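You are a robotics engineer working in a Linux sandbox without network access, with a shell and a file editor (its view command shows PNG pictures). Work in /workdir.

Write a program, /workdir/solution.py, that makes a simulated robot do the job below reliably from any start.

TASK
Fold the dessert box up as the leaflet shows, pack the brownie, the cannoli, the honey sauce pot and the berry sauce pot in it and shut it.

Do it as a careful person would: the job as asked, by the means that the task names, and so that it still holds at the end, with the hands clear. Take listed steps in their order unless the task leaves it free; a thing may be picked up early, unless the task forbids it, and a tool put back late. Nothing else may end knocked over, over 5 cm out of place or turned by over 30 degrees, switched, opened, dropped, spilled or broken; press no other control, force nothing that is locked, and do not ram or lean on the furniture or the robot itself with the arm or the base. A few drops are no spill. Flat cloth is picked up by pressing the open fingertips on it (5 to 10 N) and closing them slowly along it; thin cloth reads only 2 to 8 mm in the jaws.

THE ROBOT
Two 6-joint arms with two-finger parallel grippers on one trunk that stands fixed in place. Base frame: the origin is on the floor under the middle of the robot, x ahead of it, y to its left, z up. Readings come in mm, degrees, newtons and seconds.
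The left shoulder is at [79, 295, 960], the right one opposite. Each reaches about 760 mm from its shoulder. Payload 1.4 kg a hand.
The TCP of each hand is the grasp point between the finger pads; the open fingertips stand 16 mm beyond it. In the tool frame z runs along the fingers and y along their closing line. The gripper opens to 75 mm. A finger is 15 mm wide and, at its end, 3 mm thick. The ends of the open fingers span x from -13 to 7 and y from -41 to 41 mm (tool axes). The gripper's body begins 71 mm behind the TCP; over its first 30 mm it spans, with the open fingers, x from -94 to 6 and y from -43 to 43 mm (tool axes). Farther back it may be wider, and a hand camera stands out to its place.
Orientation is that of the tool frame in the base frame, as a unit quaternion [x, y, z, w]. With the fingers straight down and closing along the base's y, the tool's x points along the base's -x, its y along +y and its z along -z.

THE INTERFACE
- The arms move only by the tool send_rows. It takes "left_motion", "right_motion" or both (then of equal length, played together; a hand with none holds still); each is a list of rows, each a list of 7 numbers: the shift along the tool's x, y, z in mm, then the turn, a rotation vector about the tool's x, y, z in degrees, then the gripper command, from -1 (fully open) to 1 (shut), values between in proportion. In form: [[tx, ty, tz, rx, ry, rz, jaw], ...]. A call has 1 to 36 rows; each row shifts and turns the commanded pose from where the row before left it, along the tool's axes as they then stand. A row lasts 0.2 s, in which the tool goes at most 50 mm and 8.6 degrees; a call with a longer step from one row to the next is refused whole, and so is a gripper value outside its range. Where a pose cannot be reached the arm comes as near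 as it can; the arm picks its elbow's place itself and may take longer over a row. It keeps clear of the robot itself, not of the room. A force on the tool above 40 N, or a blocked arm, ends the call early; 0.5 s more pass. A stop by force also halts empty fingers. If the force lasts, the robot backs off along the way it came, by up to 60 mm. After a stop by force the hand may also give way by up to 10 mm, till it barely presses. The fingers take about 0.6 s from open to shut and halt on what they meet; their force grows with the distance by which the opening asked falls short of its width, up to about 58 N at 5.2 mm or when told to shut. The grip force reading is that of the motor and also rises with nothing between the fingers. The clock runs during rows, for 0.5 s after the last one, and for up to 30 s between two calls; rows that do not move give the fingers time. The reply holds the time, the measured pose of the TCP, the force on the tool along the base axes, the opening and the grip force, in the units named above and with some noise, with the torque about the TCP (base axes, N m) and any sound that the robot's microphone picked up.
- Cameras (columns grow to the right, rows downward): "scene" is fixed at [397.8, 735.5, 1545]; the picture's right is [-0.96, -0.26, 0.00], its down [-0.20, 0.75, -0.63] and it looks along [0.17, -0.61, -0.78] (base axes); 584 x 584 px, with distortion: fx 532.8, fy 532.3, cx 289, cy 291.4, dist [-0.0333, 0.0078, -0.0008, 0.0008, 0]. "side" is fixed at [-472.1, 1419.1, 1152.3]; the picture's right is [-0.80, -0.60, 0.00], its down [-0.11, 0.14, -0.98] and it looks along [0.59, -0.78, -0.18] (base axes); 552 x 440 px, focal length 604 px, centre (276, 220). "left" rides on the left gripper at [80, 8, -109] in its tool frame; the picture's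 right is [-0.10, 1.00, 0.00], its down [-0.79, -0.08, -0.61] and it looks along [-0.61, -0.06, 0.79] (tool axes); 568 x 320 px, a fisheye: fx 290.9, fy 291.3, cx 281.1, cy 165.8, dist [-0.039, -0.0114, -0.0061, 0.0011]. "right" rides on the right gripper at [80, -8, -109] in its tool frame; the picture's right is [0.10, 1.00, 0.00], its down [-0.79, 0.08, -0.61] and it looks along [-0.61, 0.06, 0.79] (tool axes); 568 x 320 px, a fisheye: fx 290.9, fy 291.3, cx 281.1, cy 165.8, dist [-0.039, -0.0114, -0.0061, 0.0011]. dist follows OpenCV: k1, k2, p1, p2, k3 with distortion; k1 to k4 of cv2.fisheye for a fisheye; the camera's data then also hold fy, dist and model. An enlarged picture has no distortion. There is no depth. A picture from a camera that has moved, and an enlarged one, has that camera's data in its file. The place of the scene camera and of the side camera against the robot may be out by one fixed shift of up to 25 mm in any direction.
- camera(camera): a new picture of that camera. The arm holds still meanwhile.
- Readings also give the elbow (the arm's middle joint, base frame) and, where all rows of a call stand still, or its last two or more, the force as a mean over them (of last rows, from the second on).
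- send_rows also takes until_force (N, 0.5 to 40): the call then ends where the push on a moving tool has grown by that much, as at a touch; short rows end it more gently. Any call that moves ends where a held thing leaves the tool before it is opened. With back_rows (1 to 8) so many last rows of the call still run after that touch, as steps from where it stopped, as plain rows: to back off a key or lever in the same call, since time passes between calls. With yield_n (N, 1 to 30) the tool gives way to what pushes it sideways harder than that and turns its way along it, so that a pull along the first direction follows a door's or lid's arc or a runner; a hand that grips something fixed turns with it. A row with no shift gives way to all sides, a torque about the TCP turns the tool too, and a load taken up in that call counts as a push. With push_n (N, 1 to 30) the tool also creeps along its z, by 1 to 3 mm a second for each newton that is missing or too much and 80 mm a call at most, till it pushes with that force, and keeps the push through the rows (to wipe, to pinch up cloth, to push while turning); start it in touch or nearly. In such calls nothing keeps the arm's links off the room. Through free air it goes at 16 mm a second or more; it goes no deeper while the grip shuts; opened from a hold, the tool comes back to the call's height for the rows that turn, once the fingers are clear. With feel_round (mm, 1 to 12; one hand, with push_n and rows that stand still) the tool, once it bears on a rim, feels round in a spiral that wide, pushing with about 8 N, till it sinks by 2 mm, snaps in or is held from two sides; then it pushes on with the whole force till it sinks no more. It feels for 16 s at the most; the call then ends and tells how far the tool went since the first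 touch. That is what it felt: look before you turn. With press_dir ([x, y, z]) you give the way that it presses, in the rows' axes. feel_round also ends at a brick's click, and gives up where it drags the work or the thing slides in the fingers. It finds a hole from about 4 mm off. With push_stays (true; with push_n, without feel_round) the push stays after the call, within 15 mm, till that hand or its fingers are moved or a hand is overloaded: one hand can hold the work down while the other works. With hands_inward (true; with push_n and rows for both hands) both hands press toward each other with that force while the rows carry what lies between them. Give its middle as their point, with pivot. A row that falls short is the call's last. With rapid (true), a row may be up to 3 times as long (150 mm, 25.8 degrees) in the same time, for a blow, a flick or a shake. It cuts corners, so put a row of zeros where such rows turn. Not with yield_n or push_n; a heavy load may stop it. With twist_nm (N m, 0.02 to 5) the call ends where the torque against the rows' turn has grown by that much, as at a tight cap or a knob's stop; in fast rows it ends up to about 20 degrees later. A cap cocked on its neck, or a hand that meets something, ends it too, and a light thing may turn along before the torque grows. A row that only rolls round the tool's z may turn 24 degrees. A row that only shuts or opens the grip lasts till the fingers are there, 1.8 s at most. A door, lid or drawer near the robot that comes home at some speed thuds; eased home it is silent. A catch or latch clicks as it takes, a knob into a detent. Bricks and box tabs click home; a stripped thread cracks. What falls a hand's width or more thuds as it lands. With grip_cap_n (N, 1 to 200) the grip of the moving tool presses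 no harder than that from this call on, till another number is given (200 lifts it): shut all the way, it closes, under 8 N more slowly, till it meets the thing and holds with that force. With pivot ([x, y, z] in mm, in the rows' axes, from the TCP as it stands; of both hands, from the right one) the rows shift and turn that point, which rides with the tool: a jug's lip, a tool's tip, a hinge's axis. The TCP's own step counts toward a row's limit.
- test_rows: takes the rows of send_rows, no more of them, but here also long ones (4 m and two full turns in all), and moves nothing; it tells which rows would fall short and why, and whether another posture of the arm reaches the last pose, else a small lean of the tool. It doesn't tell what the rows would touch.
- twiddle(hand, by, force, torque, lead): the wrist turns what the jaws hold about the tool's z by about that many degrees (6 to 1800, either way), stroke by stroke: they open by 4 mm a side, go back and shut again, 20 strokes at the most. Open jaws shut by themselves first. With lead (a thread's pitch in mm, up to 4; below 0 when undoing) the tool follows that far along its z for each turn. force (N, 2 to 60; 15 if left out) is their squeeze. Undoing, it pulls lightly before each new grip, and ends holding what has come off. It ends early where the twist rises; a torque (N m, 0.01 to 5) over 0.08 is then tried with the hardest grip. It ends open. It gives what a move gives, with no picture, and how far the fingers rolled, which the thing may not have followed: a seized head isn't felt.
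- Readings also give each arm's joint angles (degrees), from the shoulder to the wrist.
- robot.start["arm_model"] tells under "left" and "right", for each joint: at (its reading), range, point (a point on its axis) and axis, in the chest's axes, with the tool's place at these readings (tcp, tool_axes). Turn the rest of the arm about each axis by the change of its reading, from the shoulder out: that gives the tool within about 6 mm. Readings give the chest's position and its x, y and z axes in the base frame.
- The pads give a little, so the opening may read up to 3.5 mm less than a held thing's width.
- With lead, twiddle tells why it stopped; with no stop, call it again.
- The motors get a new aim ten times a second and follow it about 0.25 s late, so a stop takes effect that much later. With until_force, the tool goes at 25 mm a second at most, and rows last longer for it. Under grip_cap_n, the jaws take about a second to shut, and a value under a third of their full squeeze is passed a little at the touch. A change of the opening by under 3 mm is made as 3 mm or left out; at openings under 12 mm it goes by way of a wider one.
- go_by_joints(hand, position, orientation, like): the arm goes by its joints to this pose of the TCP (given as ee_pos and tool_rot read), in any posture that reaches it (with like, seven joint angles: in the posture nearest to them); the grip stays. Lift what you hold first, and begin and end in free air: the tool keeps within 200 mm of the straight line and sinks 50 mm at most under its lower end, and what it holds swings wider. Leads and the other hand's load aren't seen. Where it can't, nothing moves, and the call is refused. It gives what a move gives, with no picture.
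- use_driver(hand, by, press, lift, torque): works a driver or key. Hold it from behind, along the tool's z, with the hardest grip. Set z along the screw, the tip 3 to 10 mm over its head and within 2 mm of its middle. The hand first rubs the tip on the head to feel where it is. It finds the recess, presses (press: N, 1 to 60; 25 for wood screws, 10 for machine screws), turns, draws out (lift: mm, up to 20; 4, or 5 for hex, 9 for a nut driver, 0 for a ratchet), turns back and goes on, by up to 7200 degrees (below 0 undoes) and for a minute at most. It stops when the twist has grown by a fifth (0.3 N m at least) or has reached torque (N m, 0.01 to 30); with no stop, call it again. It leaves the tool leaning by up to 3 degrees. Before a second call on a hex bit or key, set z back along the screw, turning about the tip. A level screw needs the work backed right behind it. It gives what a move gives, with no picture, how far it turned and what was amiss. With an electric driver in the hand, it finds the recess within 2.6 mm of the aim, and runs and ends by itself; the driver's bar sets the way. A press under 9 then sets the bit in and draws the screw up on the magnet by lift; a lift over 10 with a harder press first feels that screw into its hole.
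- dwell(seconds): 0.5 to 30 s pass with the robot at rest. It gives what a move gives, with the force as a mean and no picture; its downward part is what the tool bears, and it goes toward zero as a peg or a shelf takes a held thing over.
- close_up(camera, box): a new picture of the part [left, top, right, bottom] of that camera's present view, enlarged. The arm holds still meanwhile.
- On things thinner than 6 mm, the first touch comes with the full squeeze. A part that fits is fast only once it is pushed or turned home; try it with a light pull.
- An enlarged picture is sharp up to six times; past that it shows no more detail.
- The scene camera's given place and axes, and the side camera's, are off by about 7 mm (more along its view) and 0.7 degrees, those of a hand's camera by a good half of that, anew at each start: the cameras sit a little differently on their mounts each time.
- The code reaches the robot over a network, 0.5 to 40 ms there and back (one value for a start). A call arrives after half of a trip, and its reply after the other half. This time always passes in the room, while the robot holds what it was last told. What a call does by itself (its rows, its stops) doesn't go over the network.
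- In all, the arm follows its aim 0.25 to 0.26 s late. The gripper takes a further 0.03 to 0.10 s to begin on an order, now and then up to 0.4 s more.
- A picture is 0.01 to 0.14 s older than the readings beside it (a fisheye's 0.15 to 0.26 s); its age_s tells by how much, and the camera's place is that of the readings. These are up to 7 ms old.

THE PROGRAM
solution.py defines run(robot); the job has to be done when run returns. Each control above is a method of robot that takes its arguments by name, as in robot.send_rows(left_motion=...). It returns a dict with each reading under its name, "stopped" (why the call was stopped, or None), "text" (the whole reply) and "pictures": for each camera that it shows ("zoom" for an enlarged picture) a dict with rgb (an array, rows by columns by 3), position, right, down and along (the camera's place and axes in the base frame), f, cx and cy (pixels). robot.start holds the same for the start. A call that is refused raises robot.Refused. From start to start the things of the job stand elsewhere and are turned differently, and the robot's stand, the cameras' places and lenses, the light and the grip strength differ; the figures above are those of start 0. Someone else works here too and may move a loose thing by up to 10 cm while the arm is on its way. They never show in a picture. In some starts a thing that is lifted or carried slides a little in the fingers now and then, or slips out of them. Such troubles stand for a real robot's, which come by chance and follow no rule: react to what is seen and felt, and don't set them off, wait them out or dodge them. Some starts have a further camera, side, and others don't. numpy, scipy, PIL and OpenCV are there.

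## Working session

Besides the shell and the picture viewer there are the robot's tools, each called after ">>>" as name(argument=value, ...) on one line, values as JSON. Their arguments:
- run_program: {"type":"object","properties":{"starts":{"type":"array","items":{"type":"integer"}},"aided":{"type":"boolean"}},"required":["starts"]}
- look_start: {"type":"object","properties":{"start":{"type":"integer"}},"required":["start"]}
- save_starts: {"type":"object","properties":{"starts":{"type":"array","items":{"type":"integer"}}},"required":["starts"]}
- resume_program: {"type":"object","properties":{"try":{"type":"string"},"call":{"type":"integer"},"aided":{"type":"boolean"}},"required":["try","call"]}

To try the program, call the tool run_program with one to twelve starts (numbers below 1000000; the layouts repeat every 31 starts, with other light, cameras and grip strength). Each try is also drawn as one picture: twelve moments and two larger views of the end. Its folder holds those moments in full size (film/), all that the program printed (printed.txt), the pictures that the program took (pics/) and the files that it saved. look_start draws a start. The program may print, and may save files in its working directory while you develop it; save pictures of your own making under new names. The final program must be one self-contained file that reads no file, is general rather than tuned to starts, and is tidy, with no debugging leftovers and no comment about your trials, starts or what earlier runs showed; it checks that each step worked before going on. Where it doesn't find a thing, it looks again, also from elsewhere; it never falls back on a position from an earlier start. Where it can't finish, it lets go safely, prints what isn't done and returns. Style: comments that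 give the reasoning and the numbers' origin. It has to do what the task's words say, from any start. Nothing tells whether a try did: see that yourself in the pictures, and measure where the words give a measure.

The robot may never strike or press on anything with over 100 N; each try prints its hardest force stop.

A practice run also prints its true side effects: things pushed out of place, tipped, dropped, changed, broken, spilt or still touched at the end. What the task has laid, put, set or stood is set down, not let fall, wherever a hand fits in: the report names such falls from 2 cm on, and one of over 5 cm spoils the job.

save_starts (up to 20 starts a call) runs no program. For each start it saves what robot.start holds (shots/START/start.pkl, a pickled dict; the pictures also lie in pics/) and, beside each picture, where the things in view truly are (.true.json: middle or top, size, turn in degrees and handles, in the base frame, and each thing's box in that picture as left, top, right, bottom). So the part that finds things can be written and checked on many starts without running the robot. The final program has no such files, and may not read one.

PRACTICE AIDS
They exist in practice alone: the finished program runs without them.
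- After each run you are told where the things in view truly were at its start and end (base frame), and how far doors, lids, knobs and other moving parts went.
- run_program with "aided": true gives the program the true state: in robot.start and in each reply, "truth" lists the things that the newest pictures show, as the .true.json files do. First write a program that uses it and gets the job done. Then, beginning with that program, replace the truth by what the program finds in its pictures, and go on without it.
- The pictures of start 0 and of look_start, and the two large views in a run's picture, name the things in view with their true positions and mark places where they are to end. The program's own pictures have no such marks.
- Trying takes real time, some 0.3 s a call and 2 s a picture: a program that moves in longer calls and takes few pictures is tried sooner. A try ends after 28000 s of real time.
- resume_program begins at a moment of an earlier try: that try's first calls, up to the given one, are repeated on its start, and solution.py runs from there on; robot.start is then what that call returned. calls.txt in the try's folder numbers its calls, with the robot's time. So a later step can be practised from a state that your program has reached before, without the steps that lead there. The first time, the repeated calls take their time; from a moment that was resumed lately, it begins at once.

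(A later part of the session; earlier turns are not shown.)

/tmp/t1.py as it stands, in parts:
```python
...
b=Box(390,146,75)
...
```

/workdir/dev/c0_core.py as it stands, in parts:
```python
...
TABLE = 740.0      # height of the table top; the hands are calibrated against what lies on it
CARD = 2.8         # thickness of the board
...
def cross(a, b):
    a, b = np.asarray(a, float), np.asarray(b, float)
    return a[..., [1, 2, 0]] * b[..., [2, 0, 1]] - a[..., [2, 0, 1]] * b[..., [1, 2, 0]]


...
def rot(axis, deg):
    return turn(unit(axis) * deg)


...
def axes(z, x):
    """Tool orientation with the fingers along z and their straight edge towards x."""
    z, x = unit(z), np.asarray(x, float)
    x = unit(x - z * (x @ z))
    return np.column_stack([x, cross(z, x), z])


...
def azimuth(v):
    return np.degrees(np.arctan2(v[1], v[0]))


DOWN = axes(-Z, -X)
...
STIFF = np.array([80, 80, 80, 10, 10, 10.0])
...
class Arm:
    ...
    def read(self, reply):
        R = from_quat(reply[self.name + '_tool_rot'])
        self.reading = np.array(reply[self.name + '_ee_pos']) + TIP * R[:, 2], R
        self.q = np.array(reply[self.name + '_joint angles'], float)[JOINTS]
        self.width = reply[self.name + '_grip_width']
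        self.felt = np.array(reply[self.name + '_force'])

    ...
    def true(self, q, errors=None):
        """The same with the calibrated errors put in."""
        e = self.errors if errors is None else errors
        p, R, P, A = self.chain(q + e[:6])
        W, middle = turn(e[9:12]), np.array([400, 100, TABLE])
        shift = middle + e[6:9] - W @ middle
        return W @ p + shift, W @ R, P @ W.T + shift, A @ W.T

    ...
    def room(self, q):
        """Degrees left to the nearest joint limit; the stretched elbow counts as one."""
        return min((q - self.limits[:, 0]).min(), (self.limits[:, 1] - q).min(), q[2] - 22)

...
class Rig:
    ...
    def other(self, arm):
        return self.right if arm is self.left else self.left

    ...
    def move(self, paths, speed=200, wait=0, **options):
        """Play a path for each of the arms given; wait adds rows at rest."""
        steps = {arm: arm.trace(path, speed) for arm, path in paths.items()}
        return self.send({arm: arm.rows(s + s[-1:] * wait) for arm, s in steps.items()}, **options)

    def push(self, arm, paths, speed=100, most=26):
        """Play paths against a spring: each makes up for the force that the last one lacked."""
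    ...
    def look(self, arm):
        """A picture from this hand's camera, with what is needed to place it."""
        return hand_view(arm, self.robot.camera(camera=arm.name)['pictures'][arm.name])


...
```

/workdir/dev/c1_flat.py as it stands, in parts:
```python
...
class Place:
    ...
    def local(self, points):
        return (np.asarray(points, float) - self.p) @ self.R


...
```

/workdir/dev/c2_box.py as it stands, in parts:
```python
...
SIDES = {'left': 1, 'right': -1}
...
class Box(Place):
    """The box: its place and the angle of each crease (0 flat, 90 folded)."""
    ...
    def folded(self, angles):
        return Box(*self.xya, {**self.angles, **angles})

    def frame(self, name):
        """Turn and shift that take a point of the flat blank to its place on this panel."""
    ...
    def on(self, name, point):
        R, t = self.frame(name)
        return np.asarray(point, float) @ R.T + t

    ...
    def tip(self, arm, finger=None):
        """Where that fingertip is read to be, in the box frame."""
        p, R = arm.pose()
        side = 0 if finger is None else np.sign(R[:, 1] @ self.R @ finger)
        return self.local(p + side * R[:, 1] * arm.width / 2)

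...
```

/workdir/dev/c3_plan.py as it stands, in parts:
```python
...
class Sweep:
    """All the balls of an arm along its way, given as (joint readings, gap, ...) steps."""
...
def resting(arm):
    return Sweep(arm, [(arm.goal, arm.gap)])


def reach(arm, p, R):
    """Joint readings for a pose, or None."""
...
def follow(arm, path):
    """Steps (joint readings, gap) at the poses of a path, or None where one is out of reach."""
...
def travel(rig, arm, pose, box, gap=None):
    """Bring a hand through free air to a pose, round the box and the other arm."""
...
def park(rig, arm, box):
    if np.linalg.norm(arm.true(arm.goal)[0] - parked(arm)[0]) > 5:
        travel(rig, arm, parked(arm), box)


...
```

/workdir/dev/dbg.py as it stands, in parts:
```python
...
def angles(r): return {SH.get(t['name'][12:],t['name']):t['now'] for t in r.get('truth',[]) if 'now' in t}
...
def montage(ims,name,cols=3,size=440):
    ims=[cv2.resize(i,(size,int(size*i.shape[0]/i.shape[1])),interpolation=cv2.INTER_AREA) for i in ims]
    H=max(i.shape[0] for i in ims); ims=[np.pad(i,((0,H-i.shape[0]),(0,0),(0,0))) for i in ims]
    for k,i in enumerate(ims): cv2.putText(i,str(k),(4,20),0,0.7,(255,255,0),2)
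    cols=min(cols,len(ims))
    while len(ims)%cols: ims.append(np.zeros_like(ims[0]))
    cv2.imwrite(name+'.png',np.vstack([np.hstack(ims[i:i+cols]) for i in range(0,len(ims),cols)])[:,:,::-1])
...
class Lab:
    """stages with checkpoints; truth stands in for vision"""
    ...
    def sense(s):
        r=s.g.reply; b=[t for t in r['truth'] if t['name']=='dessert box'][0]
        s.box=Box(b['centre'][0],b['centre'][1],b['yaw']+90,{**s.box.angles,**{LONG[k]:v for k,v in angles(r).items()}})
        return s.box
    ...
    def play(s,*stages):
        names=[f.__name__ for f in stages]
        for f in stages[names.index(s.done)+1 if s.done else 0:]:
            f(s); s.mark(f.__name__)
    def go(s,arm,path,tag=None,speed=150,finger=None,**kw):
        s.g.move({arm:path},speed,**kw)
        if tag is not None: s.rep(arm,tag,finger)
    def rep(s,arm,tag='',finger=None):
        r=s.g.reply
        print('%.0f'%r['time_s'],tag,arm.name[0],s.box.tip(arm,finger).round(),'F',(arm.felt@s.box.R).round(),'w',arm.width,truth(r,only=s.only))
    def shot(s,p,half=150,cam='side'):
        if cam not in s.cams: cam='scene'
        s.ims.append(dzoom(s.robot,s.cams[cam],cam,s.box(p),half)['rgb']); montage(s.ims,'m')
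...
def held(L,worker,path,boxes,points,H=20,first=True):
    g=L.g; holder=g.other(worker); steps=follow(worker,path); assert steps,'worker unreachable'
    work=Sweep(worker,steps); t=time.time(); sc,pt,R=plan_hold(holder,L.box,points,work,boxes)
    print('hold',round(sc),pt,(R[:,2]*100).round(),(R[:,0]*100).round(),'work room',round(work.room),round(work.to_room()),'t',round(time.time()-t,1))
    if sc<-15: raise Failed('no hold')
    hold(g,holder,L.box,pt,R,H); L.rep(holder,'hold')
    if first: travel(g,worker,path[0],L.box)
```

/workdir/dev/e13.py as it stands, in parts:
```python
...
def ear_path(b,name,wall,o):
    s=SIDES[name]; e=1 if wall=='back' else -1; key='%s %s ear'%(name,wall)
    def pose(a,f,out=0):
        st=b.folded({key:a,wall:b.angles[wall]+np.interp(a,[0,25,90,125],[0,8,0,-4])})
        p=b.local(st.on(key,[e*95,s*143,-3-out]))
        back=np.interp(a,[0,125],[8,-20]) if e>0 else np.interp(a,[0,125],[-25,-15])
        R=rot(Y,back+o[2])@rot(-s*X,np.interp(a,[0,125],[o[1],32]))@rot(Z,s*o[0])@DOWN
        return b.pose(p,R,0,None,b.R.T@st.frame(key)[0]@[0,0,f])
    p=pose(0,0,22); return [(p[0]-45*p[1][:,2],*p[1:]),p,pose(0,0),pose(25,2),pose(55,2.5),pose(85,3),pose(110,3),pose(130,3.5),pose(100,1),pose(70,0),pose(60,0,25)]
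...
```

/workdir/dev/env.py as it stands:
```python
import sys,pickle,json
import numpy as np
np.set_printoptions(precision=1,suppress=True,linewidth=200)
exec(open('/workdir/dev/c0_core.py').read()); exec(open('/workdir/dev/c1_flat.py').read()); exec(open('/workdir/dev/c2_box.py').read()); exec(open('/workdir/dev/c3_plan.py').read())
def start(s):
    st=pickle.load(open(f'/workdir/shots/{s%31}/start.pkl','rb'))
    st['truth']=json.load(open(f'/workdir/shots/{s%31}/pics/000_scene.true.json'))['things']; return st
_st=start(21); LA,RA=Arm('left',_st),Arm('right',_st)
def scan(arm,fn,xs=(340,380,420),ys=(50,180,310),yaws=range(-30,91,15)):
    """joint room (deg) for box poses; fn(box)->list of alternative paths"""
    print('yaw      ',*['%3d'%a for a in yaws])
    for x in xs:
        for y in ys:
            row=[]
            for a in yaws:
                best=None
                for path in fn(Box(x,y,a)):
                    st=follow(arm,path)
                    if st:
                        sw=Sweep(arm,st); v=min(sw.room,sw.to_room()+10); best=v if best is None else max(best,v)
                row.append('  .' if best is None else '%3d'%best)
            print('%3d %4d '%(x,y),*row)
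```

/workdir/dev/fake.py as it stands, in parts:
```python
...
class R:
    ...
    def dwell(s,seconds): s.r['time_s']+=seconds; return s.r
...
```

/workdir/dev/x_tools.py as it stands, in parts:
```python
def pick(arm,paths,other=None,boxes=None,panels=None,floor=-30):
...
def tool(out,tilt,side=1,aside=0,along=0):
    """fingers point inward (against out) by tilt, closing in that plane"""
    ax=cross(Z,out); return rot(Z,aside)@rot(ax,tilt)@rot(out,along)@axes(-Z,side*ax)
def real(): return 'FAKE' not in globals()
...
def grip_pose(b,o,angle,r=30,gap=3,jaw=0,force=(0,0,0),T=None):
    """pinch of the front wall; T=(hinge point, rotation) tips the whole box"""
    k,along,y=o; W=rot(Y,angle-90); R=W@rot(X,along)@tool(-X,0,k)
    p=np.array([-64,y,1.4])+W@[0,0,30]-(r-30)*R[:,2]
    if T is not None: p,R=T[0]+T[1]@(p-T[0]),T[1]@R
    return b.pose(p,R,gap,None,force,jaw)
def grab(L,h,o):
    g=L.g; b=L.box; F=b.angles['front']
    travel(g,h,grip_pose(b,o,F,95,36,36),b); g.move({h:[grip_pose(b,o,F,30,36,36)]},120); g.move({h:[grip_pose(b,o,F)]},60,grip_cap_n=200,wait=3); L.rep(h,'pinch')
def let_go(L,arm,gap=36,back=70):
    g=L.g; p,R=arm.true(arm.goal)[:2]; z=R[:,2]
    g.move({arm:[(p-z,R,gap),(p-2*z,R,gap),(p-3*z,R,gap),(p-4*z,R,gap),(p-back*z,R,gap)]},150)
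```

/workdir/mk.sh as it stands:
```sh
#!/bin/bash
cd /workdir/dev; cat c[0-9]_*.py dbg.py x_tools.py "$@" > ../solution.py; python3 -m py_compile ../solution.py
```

>>> resume_program(try="022_start21", call=23, aided=true)

```text
start 21: the program ran to its end; ended at 136 s after 43 calls; force stops 0; side effects: none; picture: runs/039_start21/film.png
truly, at the start (base frame, mm): dessert box middle [386.0, 152.0, 741.0], turned -87.0 degrees; brownie middle [471.0, -182.0, 762.0], turned -103.0 degrees; dessert box inside top [390.0, 152.0, 743.0], turned -87.0 degrees; cannoli middle [546.0, -178.0, 763.0], turned -91.0 degrees; honey sauce pot middle [399.0, -141.0, 762.0], turned -95.0 degrees; berry sauce pot middle [329.0, -190.0, 762.0], turned -95.0 degrees; dessert box front wall middle [290.0, 147.0, 741.0], turned to 0.0 degrees (shut 90.0, open 0.0); dessert box right front ear middle [297.0, 19.0, 741.0], turned to -0.0 degrees (shut 90.0, open 0.0); dessert box right outer wall middle [392.0, 16.0, 741.0], turned to 0.0 degrees (shut 90.0, open 0.0); dessert box left front ear middle [284.0, 276.0, 741.0], turned to -0.0 degrees (shut 90.0, open 0.0); dessert box left outer wall middle [379.0, 288.0, 741.0], turned to 0.0 degrees (shut 90.0, open 0.0); dessert box right wall top middle [394.0, -20.0, 741.0], turned to 0.0 degrees (shut 90.0, open 0.0); dessert box back wall middle [482.0, 157.0, 741.0], turned to -0.0 degrees (shut 90.0, open 0.0); dessert box left wall top middle [378.0, 324.0, 741.0], turned to 0.0 degrees (shut 90.0, open 0.0); dessert box right inner wall middle [396.0, -55.0, 741.0], turned to 0.0 degrees (shut 90.0, open 0.0); dessert box right back ear middle [487.0, 28.0, 741.0], turned to 0.0 degrees (shut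 90.0, open 0.0)
truly, at the end (base frame, mm): dessert box middle [404.0, 172.0, 741.0], turned -16.0 degrees; brownie middle [471.0, -182.0, 762.0], turned -103.0 degrees; dessert box inside top [405.0, 176.0, 743.0], turned -16.0 degrees; cannoli middle [546.0, -179.0, 763.0], turned -91.0 degrees; honey sauce pot middle [399.0, -141.0, 762.0], turned -95.0 degrees; berry sauce pot middle [329.0, -191.0, 762.0], turned -95.0 degrees; dessert box front wall middle [380.0, 88.0, 763.0], turned to 42.7 degrees (shut 90.0, open 0.0); dessert box tuck flap middle [446.0, 324.0, 933.0], turned to 37.7 degrees (shut 90.0, open 0.0); dessert box lid middle [439.0, 297.0, 851.0], turned to 0.9 degrees (shut 90.0, open 0.0); dessert box left front ear middle [257.0, 123.0, 763.0], turned to 0.0 degrees (shut 90.0, open 0.0); dessert box right front ear middle [504.0, 54.0, 763.0], turned to -0.0 degrees (shut 90.0, open 0.0); dessert box left lid wing middle [327.0, 329.0, 852.0], turned to 0.1 degrees (shut 90.0, open 0.0); dessert box back wall middle [426.0, 250.0, 769.0], turned to 58.6 degrees (shut 90.0, open 0.0); dessert box left outer wall middle [273.0, 209.0, 742.0], turned to 0.0 degrees (shut 90.0, open 0.0); dessert box right outer wall middle [535.0, 136.0, 742.0], turned to 0.0 degrees (shut 90.0, open 0.0); dessert box right lid wing middle [551.0, 266.0, 852.0], turned to 1.0 degrees (shut 90.0, open 0.0)
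truly, parts that move: dessert box front wall turns from 90 (shut) to 0 (open) degrees: 0 at the start, 0 to 83 on the way, 42.7 at the end; dessert box right front ear turns from 90 (shut) to 0 (open) degrees: -0 at the start, -0 to -0 on the way, -0 at the end; dessert box right outer wall turns from 90 (shut) to 0 (open) degrees: 0 at the start, 0 to 0.8 on the way, 0 at the end; dessert box left front ear turns from 90 (shut) to 0 (open) degrees: -0 at the start, -0 to -0 on the way, 0 at the end; dessert box left outer wall turns from 90 (shut) to 0 (open) degrees: 0 at the start, 0 to 0 on the way, 0 at the end; dessert box right wall top turns from 90 (shut) to 0 (open) degrees: 0 at the start, 0 to 0 on the way, 0 at the end; dessert box back wall turns from 90 (shut) to 0 (open) degrees: -0 at the start, -0 to 114.1 on the way, 58.6 at the end; dessert box left wall top turns from 90 (shut) to 0 (open) degrees: 0 at the start, 0 to 0 on the way, -0 at the end
1.  -3.   8.] F [ 3. -1. 21.] w 50.0 tuck=70
70 back l [260.  -3.   2.] F [-0.  4. 23.] w 74.8 box(394,158,742,y74,t0) tuck=30
72 close l [264.  -3.   2.] F [-1.  1. 22.] w 56.5 box(395,160,742,y74,t0) tuck=30
75 roll l [261.  -3.   6.] F [ 2. -2. 16.] w 13.0 box(395,162,742,y74,t0) tuck=121
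78 back l [262.  -5.   2.] F [ 3.  5. 22.] w 74.4 box(396,161,742,y75,t0) tuck=61
79 close l [265.  -2.   2.] F [-3.  2. 23.] w 47.5 box(396,162,742,y75,t0) tuck=61
82 roll l [262.  -4.   5.] F [ 6. -3. 19.] w 12.5 box(396,163,742,y75,t0) tuck=119
85 back l [262.  -4.   2.] F [ 2.  4. 21.] w 74.4 box(397,162,742,y75,t0) tuck=64
## stroke: call 40 t 84.9 box(397,162,742,y75,t0) rbe=1 rw=1 tuck=64
pick 20.0 3 [97. 33. 99. 99.]
92 hold r [-12.   1.   1.] F [-12.   2.  26.] w 0.0 box(397,162,741,y75,t0) F=43 tuck=64
pick 2.376272482418642 5 [61. 61.  5. 99.]
(1, -30)
96 regrip l [250.   9.  12.] F [ 3. -5. -3.] w 30.5 F=43 lid=2 tuck=77
97 pinch l [256.   3.  16.] F [ 4. -3. -0.] w 2.2 box(397,163,741,y75,t0) F=43 lid=2 tuck=87
98   push [224.   4. 108.] w2 e [ 6.  4. -2.] f [ 1. -0.  3.] B=25 F=43 lid=11 tuck=55
100   push [ 87.   3. 191.] w2 e [-3.  3.  4.] f [-3. -0.  6.] B=78 F=43 lid=8 tuck=11
102   push [-20.   2. 170.] w2 e [-3.  2. -7.] f [-5. -2.  2.] box(400,166,741,y73,t0) B=114 F=43 lid=6 tuck=-8
106 3s l [-20.   2. 170.] F [10.  7. -5.] w 2.2 B=114 F=43 lid=6 tuck=-8
109 low l [254.   2.  59.] F [8. 0. 6.] w 2.2 box(400,169,741,y75,t0) B=16 F=43 tuck=78
110   push [235.   1. 104.] w2 e [19.  1. 11.] f [-7. -0. -2.] B=30 F=43 tuck=63
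111   push [158.  -1. 175.] w2 e [10. -1. 12.] f [-6. -2. -9.] B=60 F=43 lid=4 tuck=28
113   push [ 38.   0. 192.] w2 e [-16.   0.   8.] f [ -3.  -3. -11.] B=95 F=43 lid=8 tuck=-17
  !! 114.2 the right forearm leant on something, up to 8 N
114   push [-25.  -2. 163.] w2 e [-4. -2.  3.] f [  1.  -4. -11.] box(404,172,741,y74,t0) B=113 F=43 lid=15 tuck=-34
  !! 114.9 the right forearm leant on something, up to 8 N
115   push [-24.  -2. 163.] w2 e [-3. -2.  2.] f [  1.  -4. -11.] B=113 F=43 lid=15 tuck=-34
122 7s l [-24.  -2. 163.] F [ 1.  9. 14.] w 2.2 B=113 F=43 lid=15 tuck=-34
  !! 124.9 the right forearm leant on something, up to 6 N
125 tuck l [170.   0. 159.] F [ 5. -1. 11.] w 2.3 B=52 F=43 lid=8 tuck=89
129 4s l [170.   0. 159.] F [ 5. -1. 11.] w 2.3 B=52 F=43 lid=7 tuck=90
131 back l [136.  -2. 183.] F [ 2. -2. -3.] w 2.2 B=67 F=43 lid=4 tuck=52
## backwall: call 66 t 136.4 box(404,172,741,y74,t0) B=59 F=43 lid=1 rw=1 tuck=38
```

```bash
cd /workdir
cat > dev/e21.py <<'E'
def front(L): L.box.angles['front']=50
def move1(L):
    L.box=Box(390,146,75,L.box.angles); l=L.g.left; L.g.move({l:[L.box.pose([-64,60,60],axes(-Z,Y),3)]})
def drag(L,arm,to):
    g=L.g; b=L.box; p,R=arm.true(arm.goal)[:2]; p,R=b.local(p),b.R.T@R
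    L.go(arm,[Box(*(b.xya+t*(np.array(to)-b.xya))).pose(p,R,3,jaw=0) for t in np.linspace(0,1,6)],'drag',100,wait=1); L.box=Box(*to,b.angles)
def turn50(L):
    L.only=['F']; L.sense(); drag(L,L.g.left,(385,146,50)); let_go(L,L.g.left,40); L.sense()
def stroke(L):
    g=L.g; l,r=g.arms; L.only=['F','B','lid','tuck']; b=L.sense(); u=X; h=np.array([248,40,CARD])
    def pose(o,a,gap,H=0,shift=0,jaw=None): return b.pose(h+shift,tool(u,-a,o[0],0,o[1]),gap,-u,-H*Z,jaw)
    opts=[(abs(a)/5,(k,a)) for k in (1,-1) for a in (0,-10,10)]
    o=opts[pick(l,[(c,[pose(o,-3,75,0,50*Z),pose(o,-3,75),pose(o,48,65)]) for c,o in opts])][1]; print(o)
    travel(g,l,pose(o,-3,75,0,45*Z),b); bias=np.zeros(3)
    for z in (14,4):
        g.move({l:[pose(o,-3,75,0,bias+z*Z)]},70); err=b.tip(l,-u)-h-z*Z; print('   land',z,err); bias[:2]-=0.8*err[:2]
    L.go(l,[pose(o,-3,75,4,bias),pose(o,-3,75,20,bias)],'press',40,-u)
    h=b.tip(l,-u); h[2]=CARD
    for C in (7,9,14):
        L.go(l,[pose(o,-3,l.width-5,20,jaw=0)],'close',60,-u,wait=4,grip_cap_n=C); w=l.width
        L.go(l,[pose(o,48,w,20,jaw=0)],'roll',75,-u,wait=4)
        if l.width<22: break
        L.go(l,[pose(o,48,l.width,20,jaw=75),pose(o,-3,min(75,l.width+12),20,jaw=75)],'back',90,-u)
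    g.reply=L.robot.dwell(seconds=3); L.rep(l,'3s',-u)
    L.go(l,[pose(o,48,l.width,20,jaw=60),pose(o,20,60,12),pose(o,10,60,0),pose(o,5,60,0,15*Z)],'open',100,-u)
    L.box=b.folded({'flap':66}); L.sense()
def chain(b,o,plate,psi,f=(0,0),d=22,gap=3,jaw=0):
    p=np.array([64,o[2],1.4])+rot(-Y,plate)@(189.5*X)+rot(-Y,psi)@(d*X)
    return b.pose(p,rot(-Y,psi-90)@rot(X,o[1])@tool(X,0,o[0]),gap,None,rot(-Y,plate)@[f[0],0,f[1]],jaw)
def swing_parts(b,o):
    c=lambda *a,**k: chain(b,o,*a,**k)
    return [[c(0,90,gap=60,jaw=60)],[c(0,90)],[c(a,np.interp(a,[0,20,95],[90,100,148]),(0,1.6)) for a in (10,20,35,50,65,80,95)],[c(80,140,(0,1)),c(65,128),c(52,116)]]
def over_parts(b,o):
    R=rot(X,o[1])@tool(X,o[2],o[0])
    def at(a,r,f=0,out=0,z=0): return b.pose(np.array([64,40,1.4])+rot(-Y,a)@[r,0,-4-out]+z*Z+out*X*0,R,75,-X,rot(-Y,a)@[0,0,f])
    def ridge(a,f=0,back=0,z=-22): return b.pose(np.array([64,40,1.4])+rot(-Y,a)@[190,0,0]+[9+back,0,z],R,75,-X,[-f,0,0])
    return [[ridge(50,0,22,70)],[ridge(50,0,22,-15)],[ridge(60,1.5),ridge(75,1.5),ridge(90,1.5)],[at(100,150,2),at(106,100,3)],[at(112,56,5)],[at(126,54,6)],[at(140,54,7)],[at(155,54,9)],[at(155,54,9)],[at(135,54,4),at(110,54,1),at(95,54,0,15),at(90,60,0,35,200)]]
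def backwall(L):
    g=L.g; l,r=g.arms; b=L.sense(); L.only=['F','B','lid','tuck','lbe']
    k=1 if (b.R.T@l.pose()[1][:,0])@tool(X,0,1)[:,0]>0 else -1
    opts=[(abs(a)/10,(k,a,40)) for a in (0,-10,10,-20,20)]
    o=opts[pick(l,[(c,sum(swing_parts(b,o),[])) for c,o in opts])][1]; P=swing_parts(b,o); print(o)
    opts=[(abs(a)/10+abs(t-10)/10,(k,a,t)) for a in (0,-10,10,-20,20) for t in (10,0,20)]
    o2=opts[pick(l,[(c,sum(over_parts(b,o),[])[:-1]) for c,o in opts])][1]; Q=over_parts(b,o2); print(o2); L.mem['o2']=o2
    held(L,l,sum(P,[])[::2]+sum(Q,[])[:-1:2],[b.folded({'back':a}) for a in (100,130,158)],[(20,-190),(20,-215),(0,-225)],18,first=False); b=L.sense(); P=swing_parts(b,o)
    g.move({l:P[0]},100); L.go(l,P[1],'pinch',60,grip_cap_n=200,wait=3)
    L.go(l,P[2][:3],'35',130); L.go(l,P[2][3:],'95',170); g.reply=L.robot.dwell(seconds=3); L.rep(l,'3s'); L.shot([80,0,90],220)
    L.go(l,P[3],'down',170); let_go(L,l,60,60); L.box=b.folded({'back':52}); L.sense()
def over(L):
    g=L.g; l,r=g.arms; b=L.sense(); L.only=['F','B','lid','tuck','lbe']; Q=over_parts(b,L.mem['o2']); L.finger=-X; L.rep(l,'start')
    travel(g,l,Q[0][0],b); L.go(l,Q[1],'behind',150,-X); L.go(l,Q[2],'90',150,-X); L.go(l,Q[3],'106',150,-X); g.push(l,Q[4:9],120,18); L.shot([30,0,60],190)
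    g.reply=L.robot.dwell(seconds=7); L.rep(l,'7s',-X); L.go(l,Q[9][:-1],'off',150,-X)
    p,R=r.true(r.goal)[:2]; g.move({r:[(p,R),(p-60*R[:,2],R)]},200); L.box=b.folded({'back':90}); L.sense(); L.shot([60,0,80],220)
def run(robot):
    Lab(robot).play(front,move1,turn50,stroke,backwall,over)
E
./mk.sh e21.py; python3 dev/fake.py 21 v 2>&1 | grep -v '^[0-9]' | tail -20
```

```text
pick 18.0 1 [39. 20. 99. 99.]
(1, -10)
   land 14 [ -4.2   3.9 -16.1]
   land 4 [ 7.5 -6.  -9.6]
pick 20.0 0 [35. 73. 99. 99.]
(1, 0, 40)
pick 12.024531655349875 10 [15. 76. 99. 99.]
(1, -20, 0)
hold 21 [  20.  -190.     2.8] [ 60.  22. -77.] [-75.  48. -45.] work room 14 78 t 0.5
fake ok 21 64 s 31 calls
```

>>> resume_program(try="022_start21", call=23, aided=true)

```text
start 21: the program ran to its end; ended at 129 s after 42 calls; force stops 0; side effects: none; picture: runs/040_start21/film.png
truly, at the start (base frame, mm): dessert box middle [386.0, 152.0, 741.0], turned -87.0 degrees; brownie middle [471.0, -182.0, 762.0], turned -103.0 degrees; dessert box inside top [390.0, 152.0, 743.0], turned -87.0 degrees; cannoli middle [546.0, -178.0, 763.0], turned -91.0 degrees; honey sauce pot middle [399.0, -141.0, 762.0], turned -95.0 degrees; berry sauce pot middle [329.0, -190.0, 762.0], turned -95.0 degrees; dessert box front wall middle [290.0, 147.0, 741.0], turned to 0.0 degrees (shut 90.0, open 0.0); dessert box right front ear middle [297.0, 19.0, 741.0], turned to -0.0 degrees (shut 90.0, open 0.0); dessert box right outer wall middle [392.0, 16.0, 741.0], turned to 0.0 degrees (shut 90.0, open 0.0); dessert box left front ear middle [284.0, 276.0, 741.0], turned to -0.0 degrees (shut 90.0, open 0.0); dessert box left outer wall middle [379.0, 288.0, 741.0],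 turned to 0.0 degrees (shut 90.0, open 0.0); dessert box right wall top middle [394.0, -20.0, 741.0], turned to 0.0 degrees (shut 90.0, open 0.0); dessert box back wall middle [482.0, 157.0, 741.0], turned to -0.0 degrees (shut 90.0, open 0.0); dessert box left wall top middle [378.0, 324.0, 741.0], turned to 0.0 degrees (shut 90.0, open 0.0); dessert box right inner wall middle [396.0, -55.0, 741.0], turned to 0.0 degrees (shut 90.0, open 0.0); dessert box right back ear middle [487.0, 28.0, 741.0], turned to 0.0 degrees (shut 90.0, open 0.0)
truly, at the end (base frame, mm): dessert box middle [388.0, 160.0, 741.0], turned -38.0 degrees; brownie middle [471.0, -182.0, 762.0], turned -103.0 degrees; dessert box inside top [390.0, 164.0, 743.0], turned -38.0 degrees; cannoli middle [546.0, -179.0, 763.0], turned -91.0 degrees; honey sauce pot middle [399.0, -141.0, 762.0], turned -95.0 degrees; berry sauce pot middle [329.0, -191.0, 762.0], turned -95.0 degrees; dessert box right inner wall middle [550.0, 32.0, 742.0], turned to 0.2 degrees (shut 90.0, open 0.0); dessert box right wall top middle [523.0, 54.0, 742.0], turned to -0.2 degrees (shut 90.0, open 0.0); dessert box back wall middle [424.0, 207.0, 774.0], turned to 98.1 degrees (shut 90.0, open 0.0); dessert box left back ear middle [340.0, 297.0, 775.0], turned to -39.2 degrees (shut 90.0, open 0.0); dessert box right outer wall middle [494.0, 76.0, 742.0], turned to 0.0 degrees (shut 90.0, open 0.0); dessert box lid middle [415.0, 195.0, 867.0], turned to 1.6 degrees (shut 90.0, open 0.0); dessert box right front ear middle [435.0, 13.0, 763.0], turned to -0.0 degrees (shut 90.0, open 0.0); dessert box left lid wing middle [324.0, 267.0, 868.0], turned to 0.1 degrees (shut 90.0, open 0.0); dessert box right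 lid wing middle [506.0, 123.0, 868.0], turned to 1.2 degrees (shut 90.0, open 0.0); dessert box right back ear middle [532.0, 146.0, 775.0], turned to -39.2 degrees (shut 90.0, open 0.0)
truly, parts that move: dessert box front wall turns from 90 (shut) to 0 (open) degrees: 0 at the start, 0 to 83 on the way, 43.2 at the end; dessert box right front ear turns from 90 (shut) to 0 (open) degrees: -0 at the start, -0 to -0 on the way, -0 at the end; dessert box right outer wall turns from 90 (shut) to 0 (open) degrees: 0 at the start, -1.5 to 1.3 on the way, 0 at the end; dessert box left front ear turns from 90 (shut) to 0 (open) degrees: -0 at the start, -0 to -0 on the way, 0 at the end; dessert box left outer wall turns from 90 (shut) to 0 (open) degrees: 0 at the start, 0 to 0 on the way, 0 at the end; dessert box right wall top turns from 90 (shut) to 0 (open) degrees: 0 at the start, -0.3 to 0.7 on the way, -0.2 at the end; dessert box back wall turns from 90 (shut) to 0 (open) degrees: -0 at the start, -0 to 161.5 on the way, 98.1 at the end; dessert box left wall top turns from 90 (shut) to 0 (open) degrees: 0 at the start, 0 to 0 on the way, -0 at the end
 4.] F [-4.  2. 21.] w 74.4 
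60 close l [259.  38.   4.] F [ 5. -5. 17.] w 62.2 box(390,162,742,y51,t0) 
63 roll l [256.  40.   6.] F [ 1. -1. 20.] w 54.7 box(389,160,742,y51,t0) tuck=49
66 back l [267.  34.   7.] F [-4.  3. 22.] w 74.6 tuck=15
67 close l [264.  38.   3.] F [-2.  1. 22.] w 54.5 box(390,161,742,y51,t0) tuck=15
70 roll l [257.  39.   7.] F [-0.  1. 21.] w 52.4 tuck=66
73 back l [267.  33.   6.] F [-2.  2. 23.] w 74.8 tuck=30
74 close l [263.  37.   3.] F [-4.  3. 21.] w 55.9 box(391,162,742,y51,t0) tuck=30
78 roll l [258.  36.   7.] F [-0. -1. 18.] w 15.4 box(392,163,742,y51,t0) tuck=118
81 3s l [258.  36.   7.] F [-0. -1. 18.] w 15.4 box(391,163,742,y51,t0) tuck=120
84 open l [259.  33.  18.] F [-6.  6.  1.] w 60.0 tuck=68
## stroke: call 39 t 84.0 box(391,163,742,y51,t0) rbe=1 rw=1 tuck=68
pick 20.0 0 [39. 73. 99. 99.]
(1, 0, 40)
pick 17.0 10 [21. 76. 99. 99.]
(1, -20, 0)
hold 21 [  20.  -190.     2.8] [ 60.  22. -77.] [-75.  48. -45.] work room 16 78 t 0.6
92 hold r [  25. -192.    2.] F [-2. -2. 18.] w 0.0 tuck=68
94 pinch l [254.  44.  21.] F [ 6. -3.  0.] w 2.0 box(391,162,742,y51,t0) tuck=89
96 35 l [211.  44. 130.] F [ 5. -6. -0.] w 2.2 box(390,161,744,y52,t0) B=28 lid=12 tuck=68
98 95 l [ 30.  43. 195.] F [ 5.  6. -1.] w 2.2 box(392,164,742,y51,t0) B=91 lid=9 tuck=48
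102 3s l [ 30.  43. 195.] F [ 5.  6. -1.] w 2.2 B=92 lid=8 tuck=48
104 down l [173.  44. 168.] F [-2.  6. -1.] w 2.2 box(390,162,744,y52,t1) B=52 lid=2 tuck=63
## backwall: call 50 t 105.3 box(390,163,742,y51,t0) B=44 rbe=1 rw=1 tuck=62
105 start l [146.  34. 227.] F [ 0.  0. -2.] w 59.6 B=44 tuck=62
109 behind l [214.  43. 129.] F [ 1. -0.  2.] w 74.6 B=44 tuck=62
111 90 l [ 65.  43. 168.] F [ 5. -4.  2.] w 74.6 box(389,161,742,y52,t0) B=88 lid=5 tuck=64
112 106 l [24. 51. 96.] F [2. 1. 3.] w 74.6 B=111 lid=6
113   push [16. 56. 52.] w75 e [-31.  15.  -8.] f [-5. -0. -2.] B=134 lid=3
114   push [19. 54. 44.] w75 e [-17.  14.  -6.] f [-2. -1. -4.] box(389,161,741,y52,t0) B=136 lbe=-2 lid=2
115   push [15. 54. 41.] w75 e [-11.  14.  -1.] f [ 0. -1. -5.] B=140 lbe=-5 lid=2
116   push [11. 55. 36.] w75 e [-6. 15.  6.] f [  2.  -3. -10.] B=144 lbe=-14 lid=2
117   push [ 8. 57. 33.] w75 e [-8. 17.  3.] f [  3.  -6. -16.] B=147 lbe=-22 lid=2
124 7s l [ 8. 57. 33.] F [ 1.  9. 29.] w 74.8 B=162 lbe=-76 lid=2
126 off l [81. 38. 53.] F [-4.  5.  0.] w 74.6 box(389,161,742,y52,t0) B=100 lbe=-39 lid=2
## over: call 65 t 129.2 box(388,160,741,y52,t0) B=98 lbe=-39 lid=2 rbe=-39 rw=1
```

```bash
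cd /workdir
cat > dev/e22.py <<'E'
def over(L): L.box=Box(388,160,52,{**L.box.angles,'front':43,'back':98,'flap':64,'left back ear':-39,'right back ear':-39})
def ear_path(b,name,wall,o):
    s=SIDES[name]; e=1 if wall=='back' else -1; key='%s %s ear'%(name,wall); a0=min(b.angles[key],0)
    def pose(a,f,out=0):
        st=b.folded({key:a,wall:b.angles[wall]+(np.interp(a,[0,25,90,125],[0,4,0,-8]) if e>0 else 0)})
        p=b.local(st.on(key,[e*95,s*143,-3-out]))
        back=np.interp(a,[0,125],[8,-20]) if e>0 else np.interp(a,[0,125],[-25,-15])
        R=rot(Y,back+o[2])@rot(-s*X,np.interp(a,[0,125],[o[1],32]))@rot(Z,s*o[0])@DOWN
        return b.pose(p,R,0,None,b.R.T@st.frame(key)[0]@[0,0,f])
    p=pose(a0,0,20); return [(p[0]-45*p[1][:,2],*p[1:]),p,pose(a0,0),pose(25,2),pose(55,2.5),pose(85,3),pose(110,3),pose(135,3.5),pose(100,1),pose(70,0),pose(60,0,25)]
def roll_parts(b,s,o,x=-15):
    u=s*Y; ax=cross(u,Z); a0=b.angles[('left' if s>0 else 'right')+' outer']
    def up(outer,psi,tilt,gap,d=57,f=2):
        p=np.array([x,s*103,1.4])+rot(ax,outer)@(65*u)+rot(ax,psi)@(d*u-1.4*Z)
        return b.pose(p,tool(u,tilt,o[0],0,o[1]),gap,-u,rot(ax,psi)@(f*Z))
    def at(z,tilt,gap,f=(0,0),jaw=None,y=105): return b.pose([x,s*y,z],tool(u,tilt,o[0],0,o[1]),gap,u,[0,s*f[0],f[1]],jaw)
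    return [[up(a0-12,a0-12,50,20,90,0)],[up(a0-6,a0-6,50,20,57,0),up(a0+3,a0+5,50,25,57,0.5)],
            [up(52,58,50,55,f=1),up(72,83,50,75,f=1.5)],[up(90,112,50,75),up(90,132,48,75)],[up(90,152,40,72)],[up(90,170,28,66)],
            [at(46,14,58,(-1,-1))],[at(44,2,52,(-1,-1))],[at(34,0,46,(0,-1))],[at(26,0,34,(0,-1))],[at(22,0,20,(0,-1))],[at(20,0,9,(0,0),0)],[at(22,0,30,y=107),at(24,0,30,y=110),at(26,0,30,y=113),at(100,0,30,y=113)]]
def best(L,b,name,other=None,want=10):
    s=SIDES[name]; arm=getattr(L.g,name)
    opts=[(abs(abs(a)-want)/10,(k,a)) for k in (1,-1) for a in (0,20,-20,30,-30,10,-10)]
    o=opts[pick(arm,[(c,[p[-1] for p in roll_parts(b,s,o)]) for c,o in opts],other,[b.folded({'back':88})],['lid',name+' wing'])][1]; print(o); return roll_parts(b,s,o)
def ear_plans(L,b,name,other=None):
    P=[]
    for wall in ('front','back'):
        opts=[(abs(r)/30+abs(t-40)/5+abs(k)/3,(r,t,k)) for r in (0,-30,30,-60) for t in (40,30,50) for k in (0,-12,12)]
        o=opts[pick(getattr(L.g,name),[(c,ear_path(b,name,wall,o)[:8]) for c,o in opts],other,[b],['lid','back',name+' wing'])][1]; print(o); P.append(ear_path(b,name,wall,o))
    return P
def tipped(b,o,s,steps): return [grip_pose(b,o,88,force=(0,0,-f),T=(np.array([0,s*103,0]),rot(-s*X,a))) for a,f in steps]
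def take(L,name,to):
    g=L.g; b=L.sense(); s=SIDES[name]; arm=getattr(g,name); h=g.other(arm); F=b.angles['front']; L.only=['F','B']
    there=Box(*to,{**b.angles,'front':92,name+' outer':30})
    work=Sweep(arm,follow(arm,[p[-1] for p in best(L,there,name)])+sum([follow(arm,p[2:8]) for p in ear_plans(L,there,name)],[]))
    opts=[(abs(a-25)/10+abs(y-35)/10,(k,s*a,-s*y)) for k in (1,-1) for a in (25,15,35) for y in (35,50,65)]
    ok=[(c,o) for c,o in opts if follow(h,[grip_pose(b,o,F,95,36),grip_pose(b,o,F,30,36),grip_pose(b,o,90)]+tipped(there,o,s,[(0,0),(30,0),(62,0)]))]
    o=L.mem['o']=ok[pick(h,[(c,[grip_pose(there,o,94)]) for c,o in ok],work)][1]; print(o)
    park(g,arm,b); grab(L,h,o); L.go(h,[grip_pose(b,o,F,force=(0,0,-3)),grip_pose(b,o,90,force=(0,0,-4))],'upright',100)
    L.go(h,[grip_pose(Box(*(b.xya+t*(np.array(to)-b.xya))),o,90,force=(0,0,-1)) for t in np.linspace(0,1,6)],'drag',100,wait=1); b=L.box=Box(*to,{**b.angles,'front':92})
    L.go(h,[grip_pose(b,o,94,force=(0,0,-15))],'press',60,wait=1); L.sense(); estimate(L,h)
def estimate(L,h):
    o=L.mem['o']; p,R=h.pose(); n=R[:,1]*np.sign(R[:,1]@L.box.R[:,0]); yaw=azimuth(n); lean=np.degrees(np.arcsin(-n[2]))
    c=p-rot(Z,yaw)@(np.array([-64,o[2],0])+rot(Y,lean)@[0,0,30]); print('  est',c[:2],round(yaw,1),round(90+lean),'z',round(p[2]-TABLE,1),'true',L.box.xya)
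def ears(L,name):
    g=L.g; b=L.sense(); arm=getattr(g,name); L.only=['F','B',name[0]+'fe',name[0]+'be',name[0]+'w','lid']; s=SIDES[name]
    for p,wall in zip(ear_plans(L,b,name,resting(g.other(arm))),('front','back')):
        travel(g,arm,p[0],L.box,0); g.move({arm:p[1:3]},150); L.go(arm,p[3:5],'55',100); L.go(arm,p[5:8],'135',100)
        g.reply=L.robot.dwell(seconds=5); L.rep(arm,'5s')
        L.go(arm,p[8:],'off',200); L.box.angles['%s %s ear'%(name,wall)]=78; L.sense()
    L.box.angles['back']=88; L.sense()
def tip(L,name):
    g=L.g; b=L.sense(); s=SIDES[name]; arm=getattr(g,name); h=g.other(arm); c=name[0]; L.only=['F','B',c+'O',c+'T',c+'I',c+'fe',c+'be']; o=L.mem['o']
    park(g,arm,b); L.go(h,tipped(b,o,s,[(0,4),(15,3),(30,3)]),'30',100); L.go(h,tipped(b,o,s,[(45,4),(62,4)]),'62',100); L.shot([0,s*100,90],220)
    g.reply=L.robot.dwell(seconds=3); L.rep(h,'3s'); L.go(h,tipped(b,o,s,[(45,2),(30,1),(15,0),(0,0)]),'down',130,wait=1)
    L.go(h,[grip_pose(b,o,94,force=(0,0,-15))],'press',60,wait=1); L.box.angles[name+' outer']=30; L.sense(); estimate(L,h)
def sweep(L,name):
    g=L.g; b=L.sense(); s=SIDES[name]; arm=getattr(g,name); c=name[0]; L.only=['F','B',c+'O',c+'T',c+'I',c+'fe',c+'be']; u=s*Y
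    P=L.mem['P']=best(L,b,name,resting(g.other(arm))); L.finger=-u
    travel(g,arm,P[0][0],b); L.go(arm,P[1],'s1',100,-u,grip_cap_n=15); g.push(arm,P[2:6],120); L.shot([0,s*100,60],120)
def rollover(L,name):
    g=L.g; b=L.sense(); s=SIDES[name]; arm=getattr(g,name); c=name[0]; L.only=['F','B',c+'O',c+'T',c+'I',c+'fe',c+'be']; u=s*Y
    P=L.mem['P']; L.finger=u
    if real() and (b.angles[name+' top']+b.angles[name+' inner']<60 or b.angles[name+' outer']>97): raise SystemExit
    g.push(arm,P[6:9],70,12); L.shot([0,s*100,60],120); g.push(arm,P[9:12],70,12); g.reply=L.robot.dwell(seconds=1); L.rep(arm,'end',u); L.shot([0,s*100,40],110); L.ims.append(g.look(g.other(arm)).rgb) if real() else 0; montage(L.ims,'m')
    L.go(arm,P[12],'off',150,u); L.shot([0,s*100,40],110)
def ltake(L): take(L,'left',(386,152,0))
def lears(L): ears(L,'left')
def ltip(L): tip(L,'left')
def lsweep(L): sweep(L,'left')
def lroll(L): rollover(L,'left')
def run(robot):
    Lab(robot).play(over,ltake,lears,ltip,lsweep,lroll)
E
./mk.sh e22.py; python3 dev/fake.py 21 v 2>&1 | grep -v '^[0-9]' | tail -20
```

```text
Traceback (most recent call last):
  File "/workdir/dev/fake.py", line 37, in <module>
    os.chdir('/tmp'); r=R(); ns['run'](r); print('fake ok',s,round(r.r['time_s']),'s',r.n,'calls')
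                             ~~~~~~~~~^^^
  File "solution.py", line 957, in run
    Lab(robot).play(over,ltake,lears,ltip,lsweep,lroll)
    ~~~~~~~~~~~~~~~^^^^^^^^^^^^^^^^^^^^^^^^^^^^^^^^^^^^
  File "solution.py", line 825, in play
    f(s); s.mark(f.__name__)
    ~^^^
  File "solution.py", line 951, in ltake
    def ltake(L): take(L,'left',(386,152,0))
                  ~~~~^^^^^^^^^^^^^^^^^^^^^^
  File "solution.py", line 922, in take
    o=L.mem['o']=ok[pick(h,[(c,[grip_pose(there,o,94)]) for c,o in ok],work)][1]; print(o)
                    ~~~~^^^^^^^^^^^^^^^^^^^^^^^^^^^^^^^^^^^^^^^^^^^^^^^^^^^^
  File "solution.py", line 858, in pick
    print('pick',*best); assert best[1] is not None and best[0]>floor,'unreachable'
                                ^^^^^^^^^^^^^^^^^^^^^^^^^^^^^^^^^^^^^
AssertionError: unreachable
```

```bash
cd /workdir; cat > /tmp/t1.py <<'E'
exec(open('/workdir/dev/env.py').read()); exec(open('/workdir/dev/x_tools.py').read()); exec(open('/workdir/dev/e22.py').read())
b=Box(388,160,52); there=Box(386,152,0)
for k in (1,-1):
  for a in (-30,-15,0,15,25,35):
    row=[]; o=(k,a,-35)
    for p in [grip_pose(b,o,43,95,36),grip_pose(b,o,43,30,36),grip_pose(b,o,90),grip_pose(there,o,90)]+tipped(there,o,1,[(30,0),(45,0),(62,0)]):
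        q=reach(RA,p[0],p[1]); row.append('  .' if q is None else '%3d'%RA.room(q))
    print(k,a,*row)
E
python3 /tmp/t1.py
```

```text
1 -30  42  43  14   .   .   .   .
1 -15  40  37  21   .   .   .   .
1 0  32  31  23   0   .   .   .
1 15  23  26  22  43   .   .   .
1 25  16  21  19  60   .   .   .
1 35   7  16  14  67   .   .   .
-1 -30  15  22  19   .   .   .   .
-1 -15  26  28  23   .   .   .   .
-1 0  34  34  23   .   .   .   .
-1 15  42  39  19   .   .   .   .
-1 25  46  44  13   .   .   .   .
-1 35  35  39   .   .   .   .   .
```

```bash
cd /workdir
python3 - <<'E'
s=open('/workdir/dev/e22.py').read()
s=s.replace("""    return [[up(a0-12,a0-12,50,20,90,0)],[up(a0-6,a0-6,50,20,57,0),up(a0+3,a0+5,50,25,57,0.5)],""",
"""    return [[at(30,50,0,y=275),at(13,50,0,y=262),at(11,50,0,y=226)],[up(12,17,50,0,f=1),up(30,36,50,20,f=1.3)],""")
s=s.replace("there=Box(*to,{**b.angles,'front':92,name+' outer':30})","there=Box(*to,{**b.angles,'front':92})")
s=s.replace("+tipped(there,o,s,[(0,0),(30,0),(62,0)]))]","+[lifted(there,o,55)])]")
a=s.index('def tipped'); b=s.index('def take')
s=s[:a]+"""def lifted(b,o,h,f=0):
    p,*rest=grip_pose(b,o,94,force=(0,0,-f)); return (p+h*Z+(128-np.sqrt(128**2-h*h))*b.R[:,0],*rest)
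"""+s[b:]
a=s.index('def tip(L'); b=s.index('def rollover')
s=s[:a]+"""def under(L,name):
    g=L.g; b=L.sense(); s=SIDES[name]; arm=getattr(g,name); h=g.other(arm); c=name[0]; L.only=['F','B',c+'O',c+'T',c+'I',c+'fe',c+'be']; o=L.mem['o']; u=s*Y
    P=L.mem['P']=best(L,b,name,resting(h)); travel(g,arm,P[0][0],b)
    L.go(h,[lifted(b,o,0),lifted(b,o,25),lifted(b,o,55)],'lift',100); L.go(arm,P[0][1:],'under',100,-u); L.shot([0,s*170,40],150)
    g.move({h:[lifted(b,o,25),lifted(b,o,0,2),lifted(b,o,0,15)],arm:P[1][:1]},80,wait=1); L.rep(h,'down'); L.sense(); estimate(L,h)
def sweep(L,name):
    g=L.g; b=L.sense(); s=SIDES[name]; arm=getattr(g,name); c=name[0]; L.only=['F','B',c+'O',c+'T',c+'I',c+'fe',c+'be']; u=s*Y
    P=L.mem['P']=best(L,b,name,resting(g.other(arm))); L.finger=-u
    L.go(arm,P[1][1:],'s1',100,-u,grip_cap_n=15); g.push(arm,P[2:6],120); L.shot([0,s*100,60],120)
"""+s[b:]
s=s.replace("def ltip(L): tip(L,'left')","def lunder(L): under(L,'left')").replace("lears,ltip,","lears,lunder,")
open('/workdir/dev/e22.py','w').write(s)
E
./mk.sh e22.py; python3 dev/fake.py 21 v 2>&1 | grep -v '^[0-9]' | tail -20
```

```text
pick 19.0 2 [58. 25. 99. 25.]
(1, -20)
pick 13.215300791909755 27 [15. 29. 99. 24.]
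(-60, 40, 0)
pick -6.060835490389859 19 [28. 47. 99. -1.]
(30, 40, -12)
pick 17.5 7 [116.  66.  27.  99.]
(1, 35, -50)
  est [381.7 148.3] -0.8 96 z 22.6 true [386. 152.   0.]
pick 13.215300791909755 27 [15. 29. 27. 24.]
(-60, 40, 0)
pick -6.060835490389859 19 [28. 47. 88. -1.]
(30, 40, -12)
pick 19.0 2 [58. 25. 27. 25.]
(1, -20)
  est [381.8 145.3] -1.1 95 z 14.9 true [386. 152.   0.]
pick 19.0 2 [58. 25. 27. 25.]
(1, -20)
fake ok 21 63 s 33 calls
```

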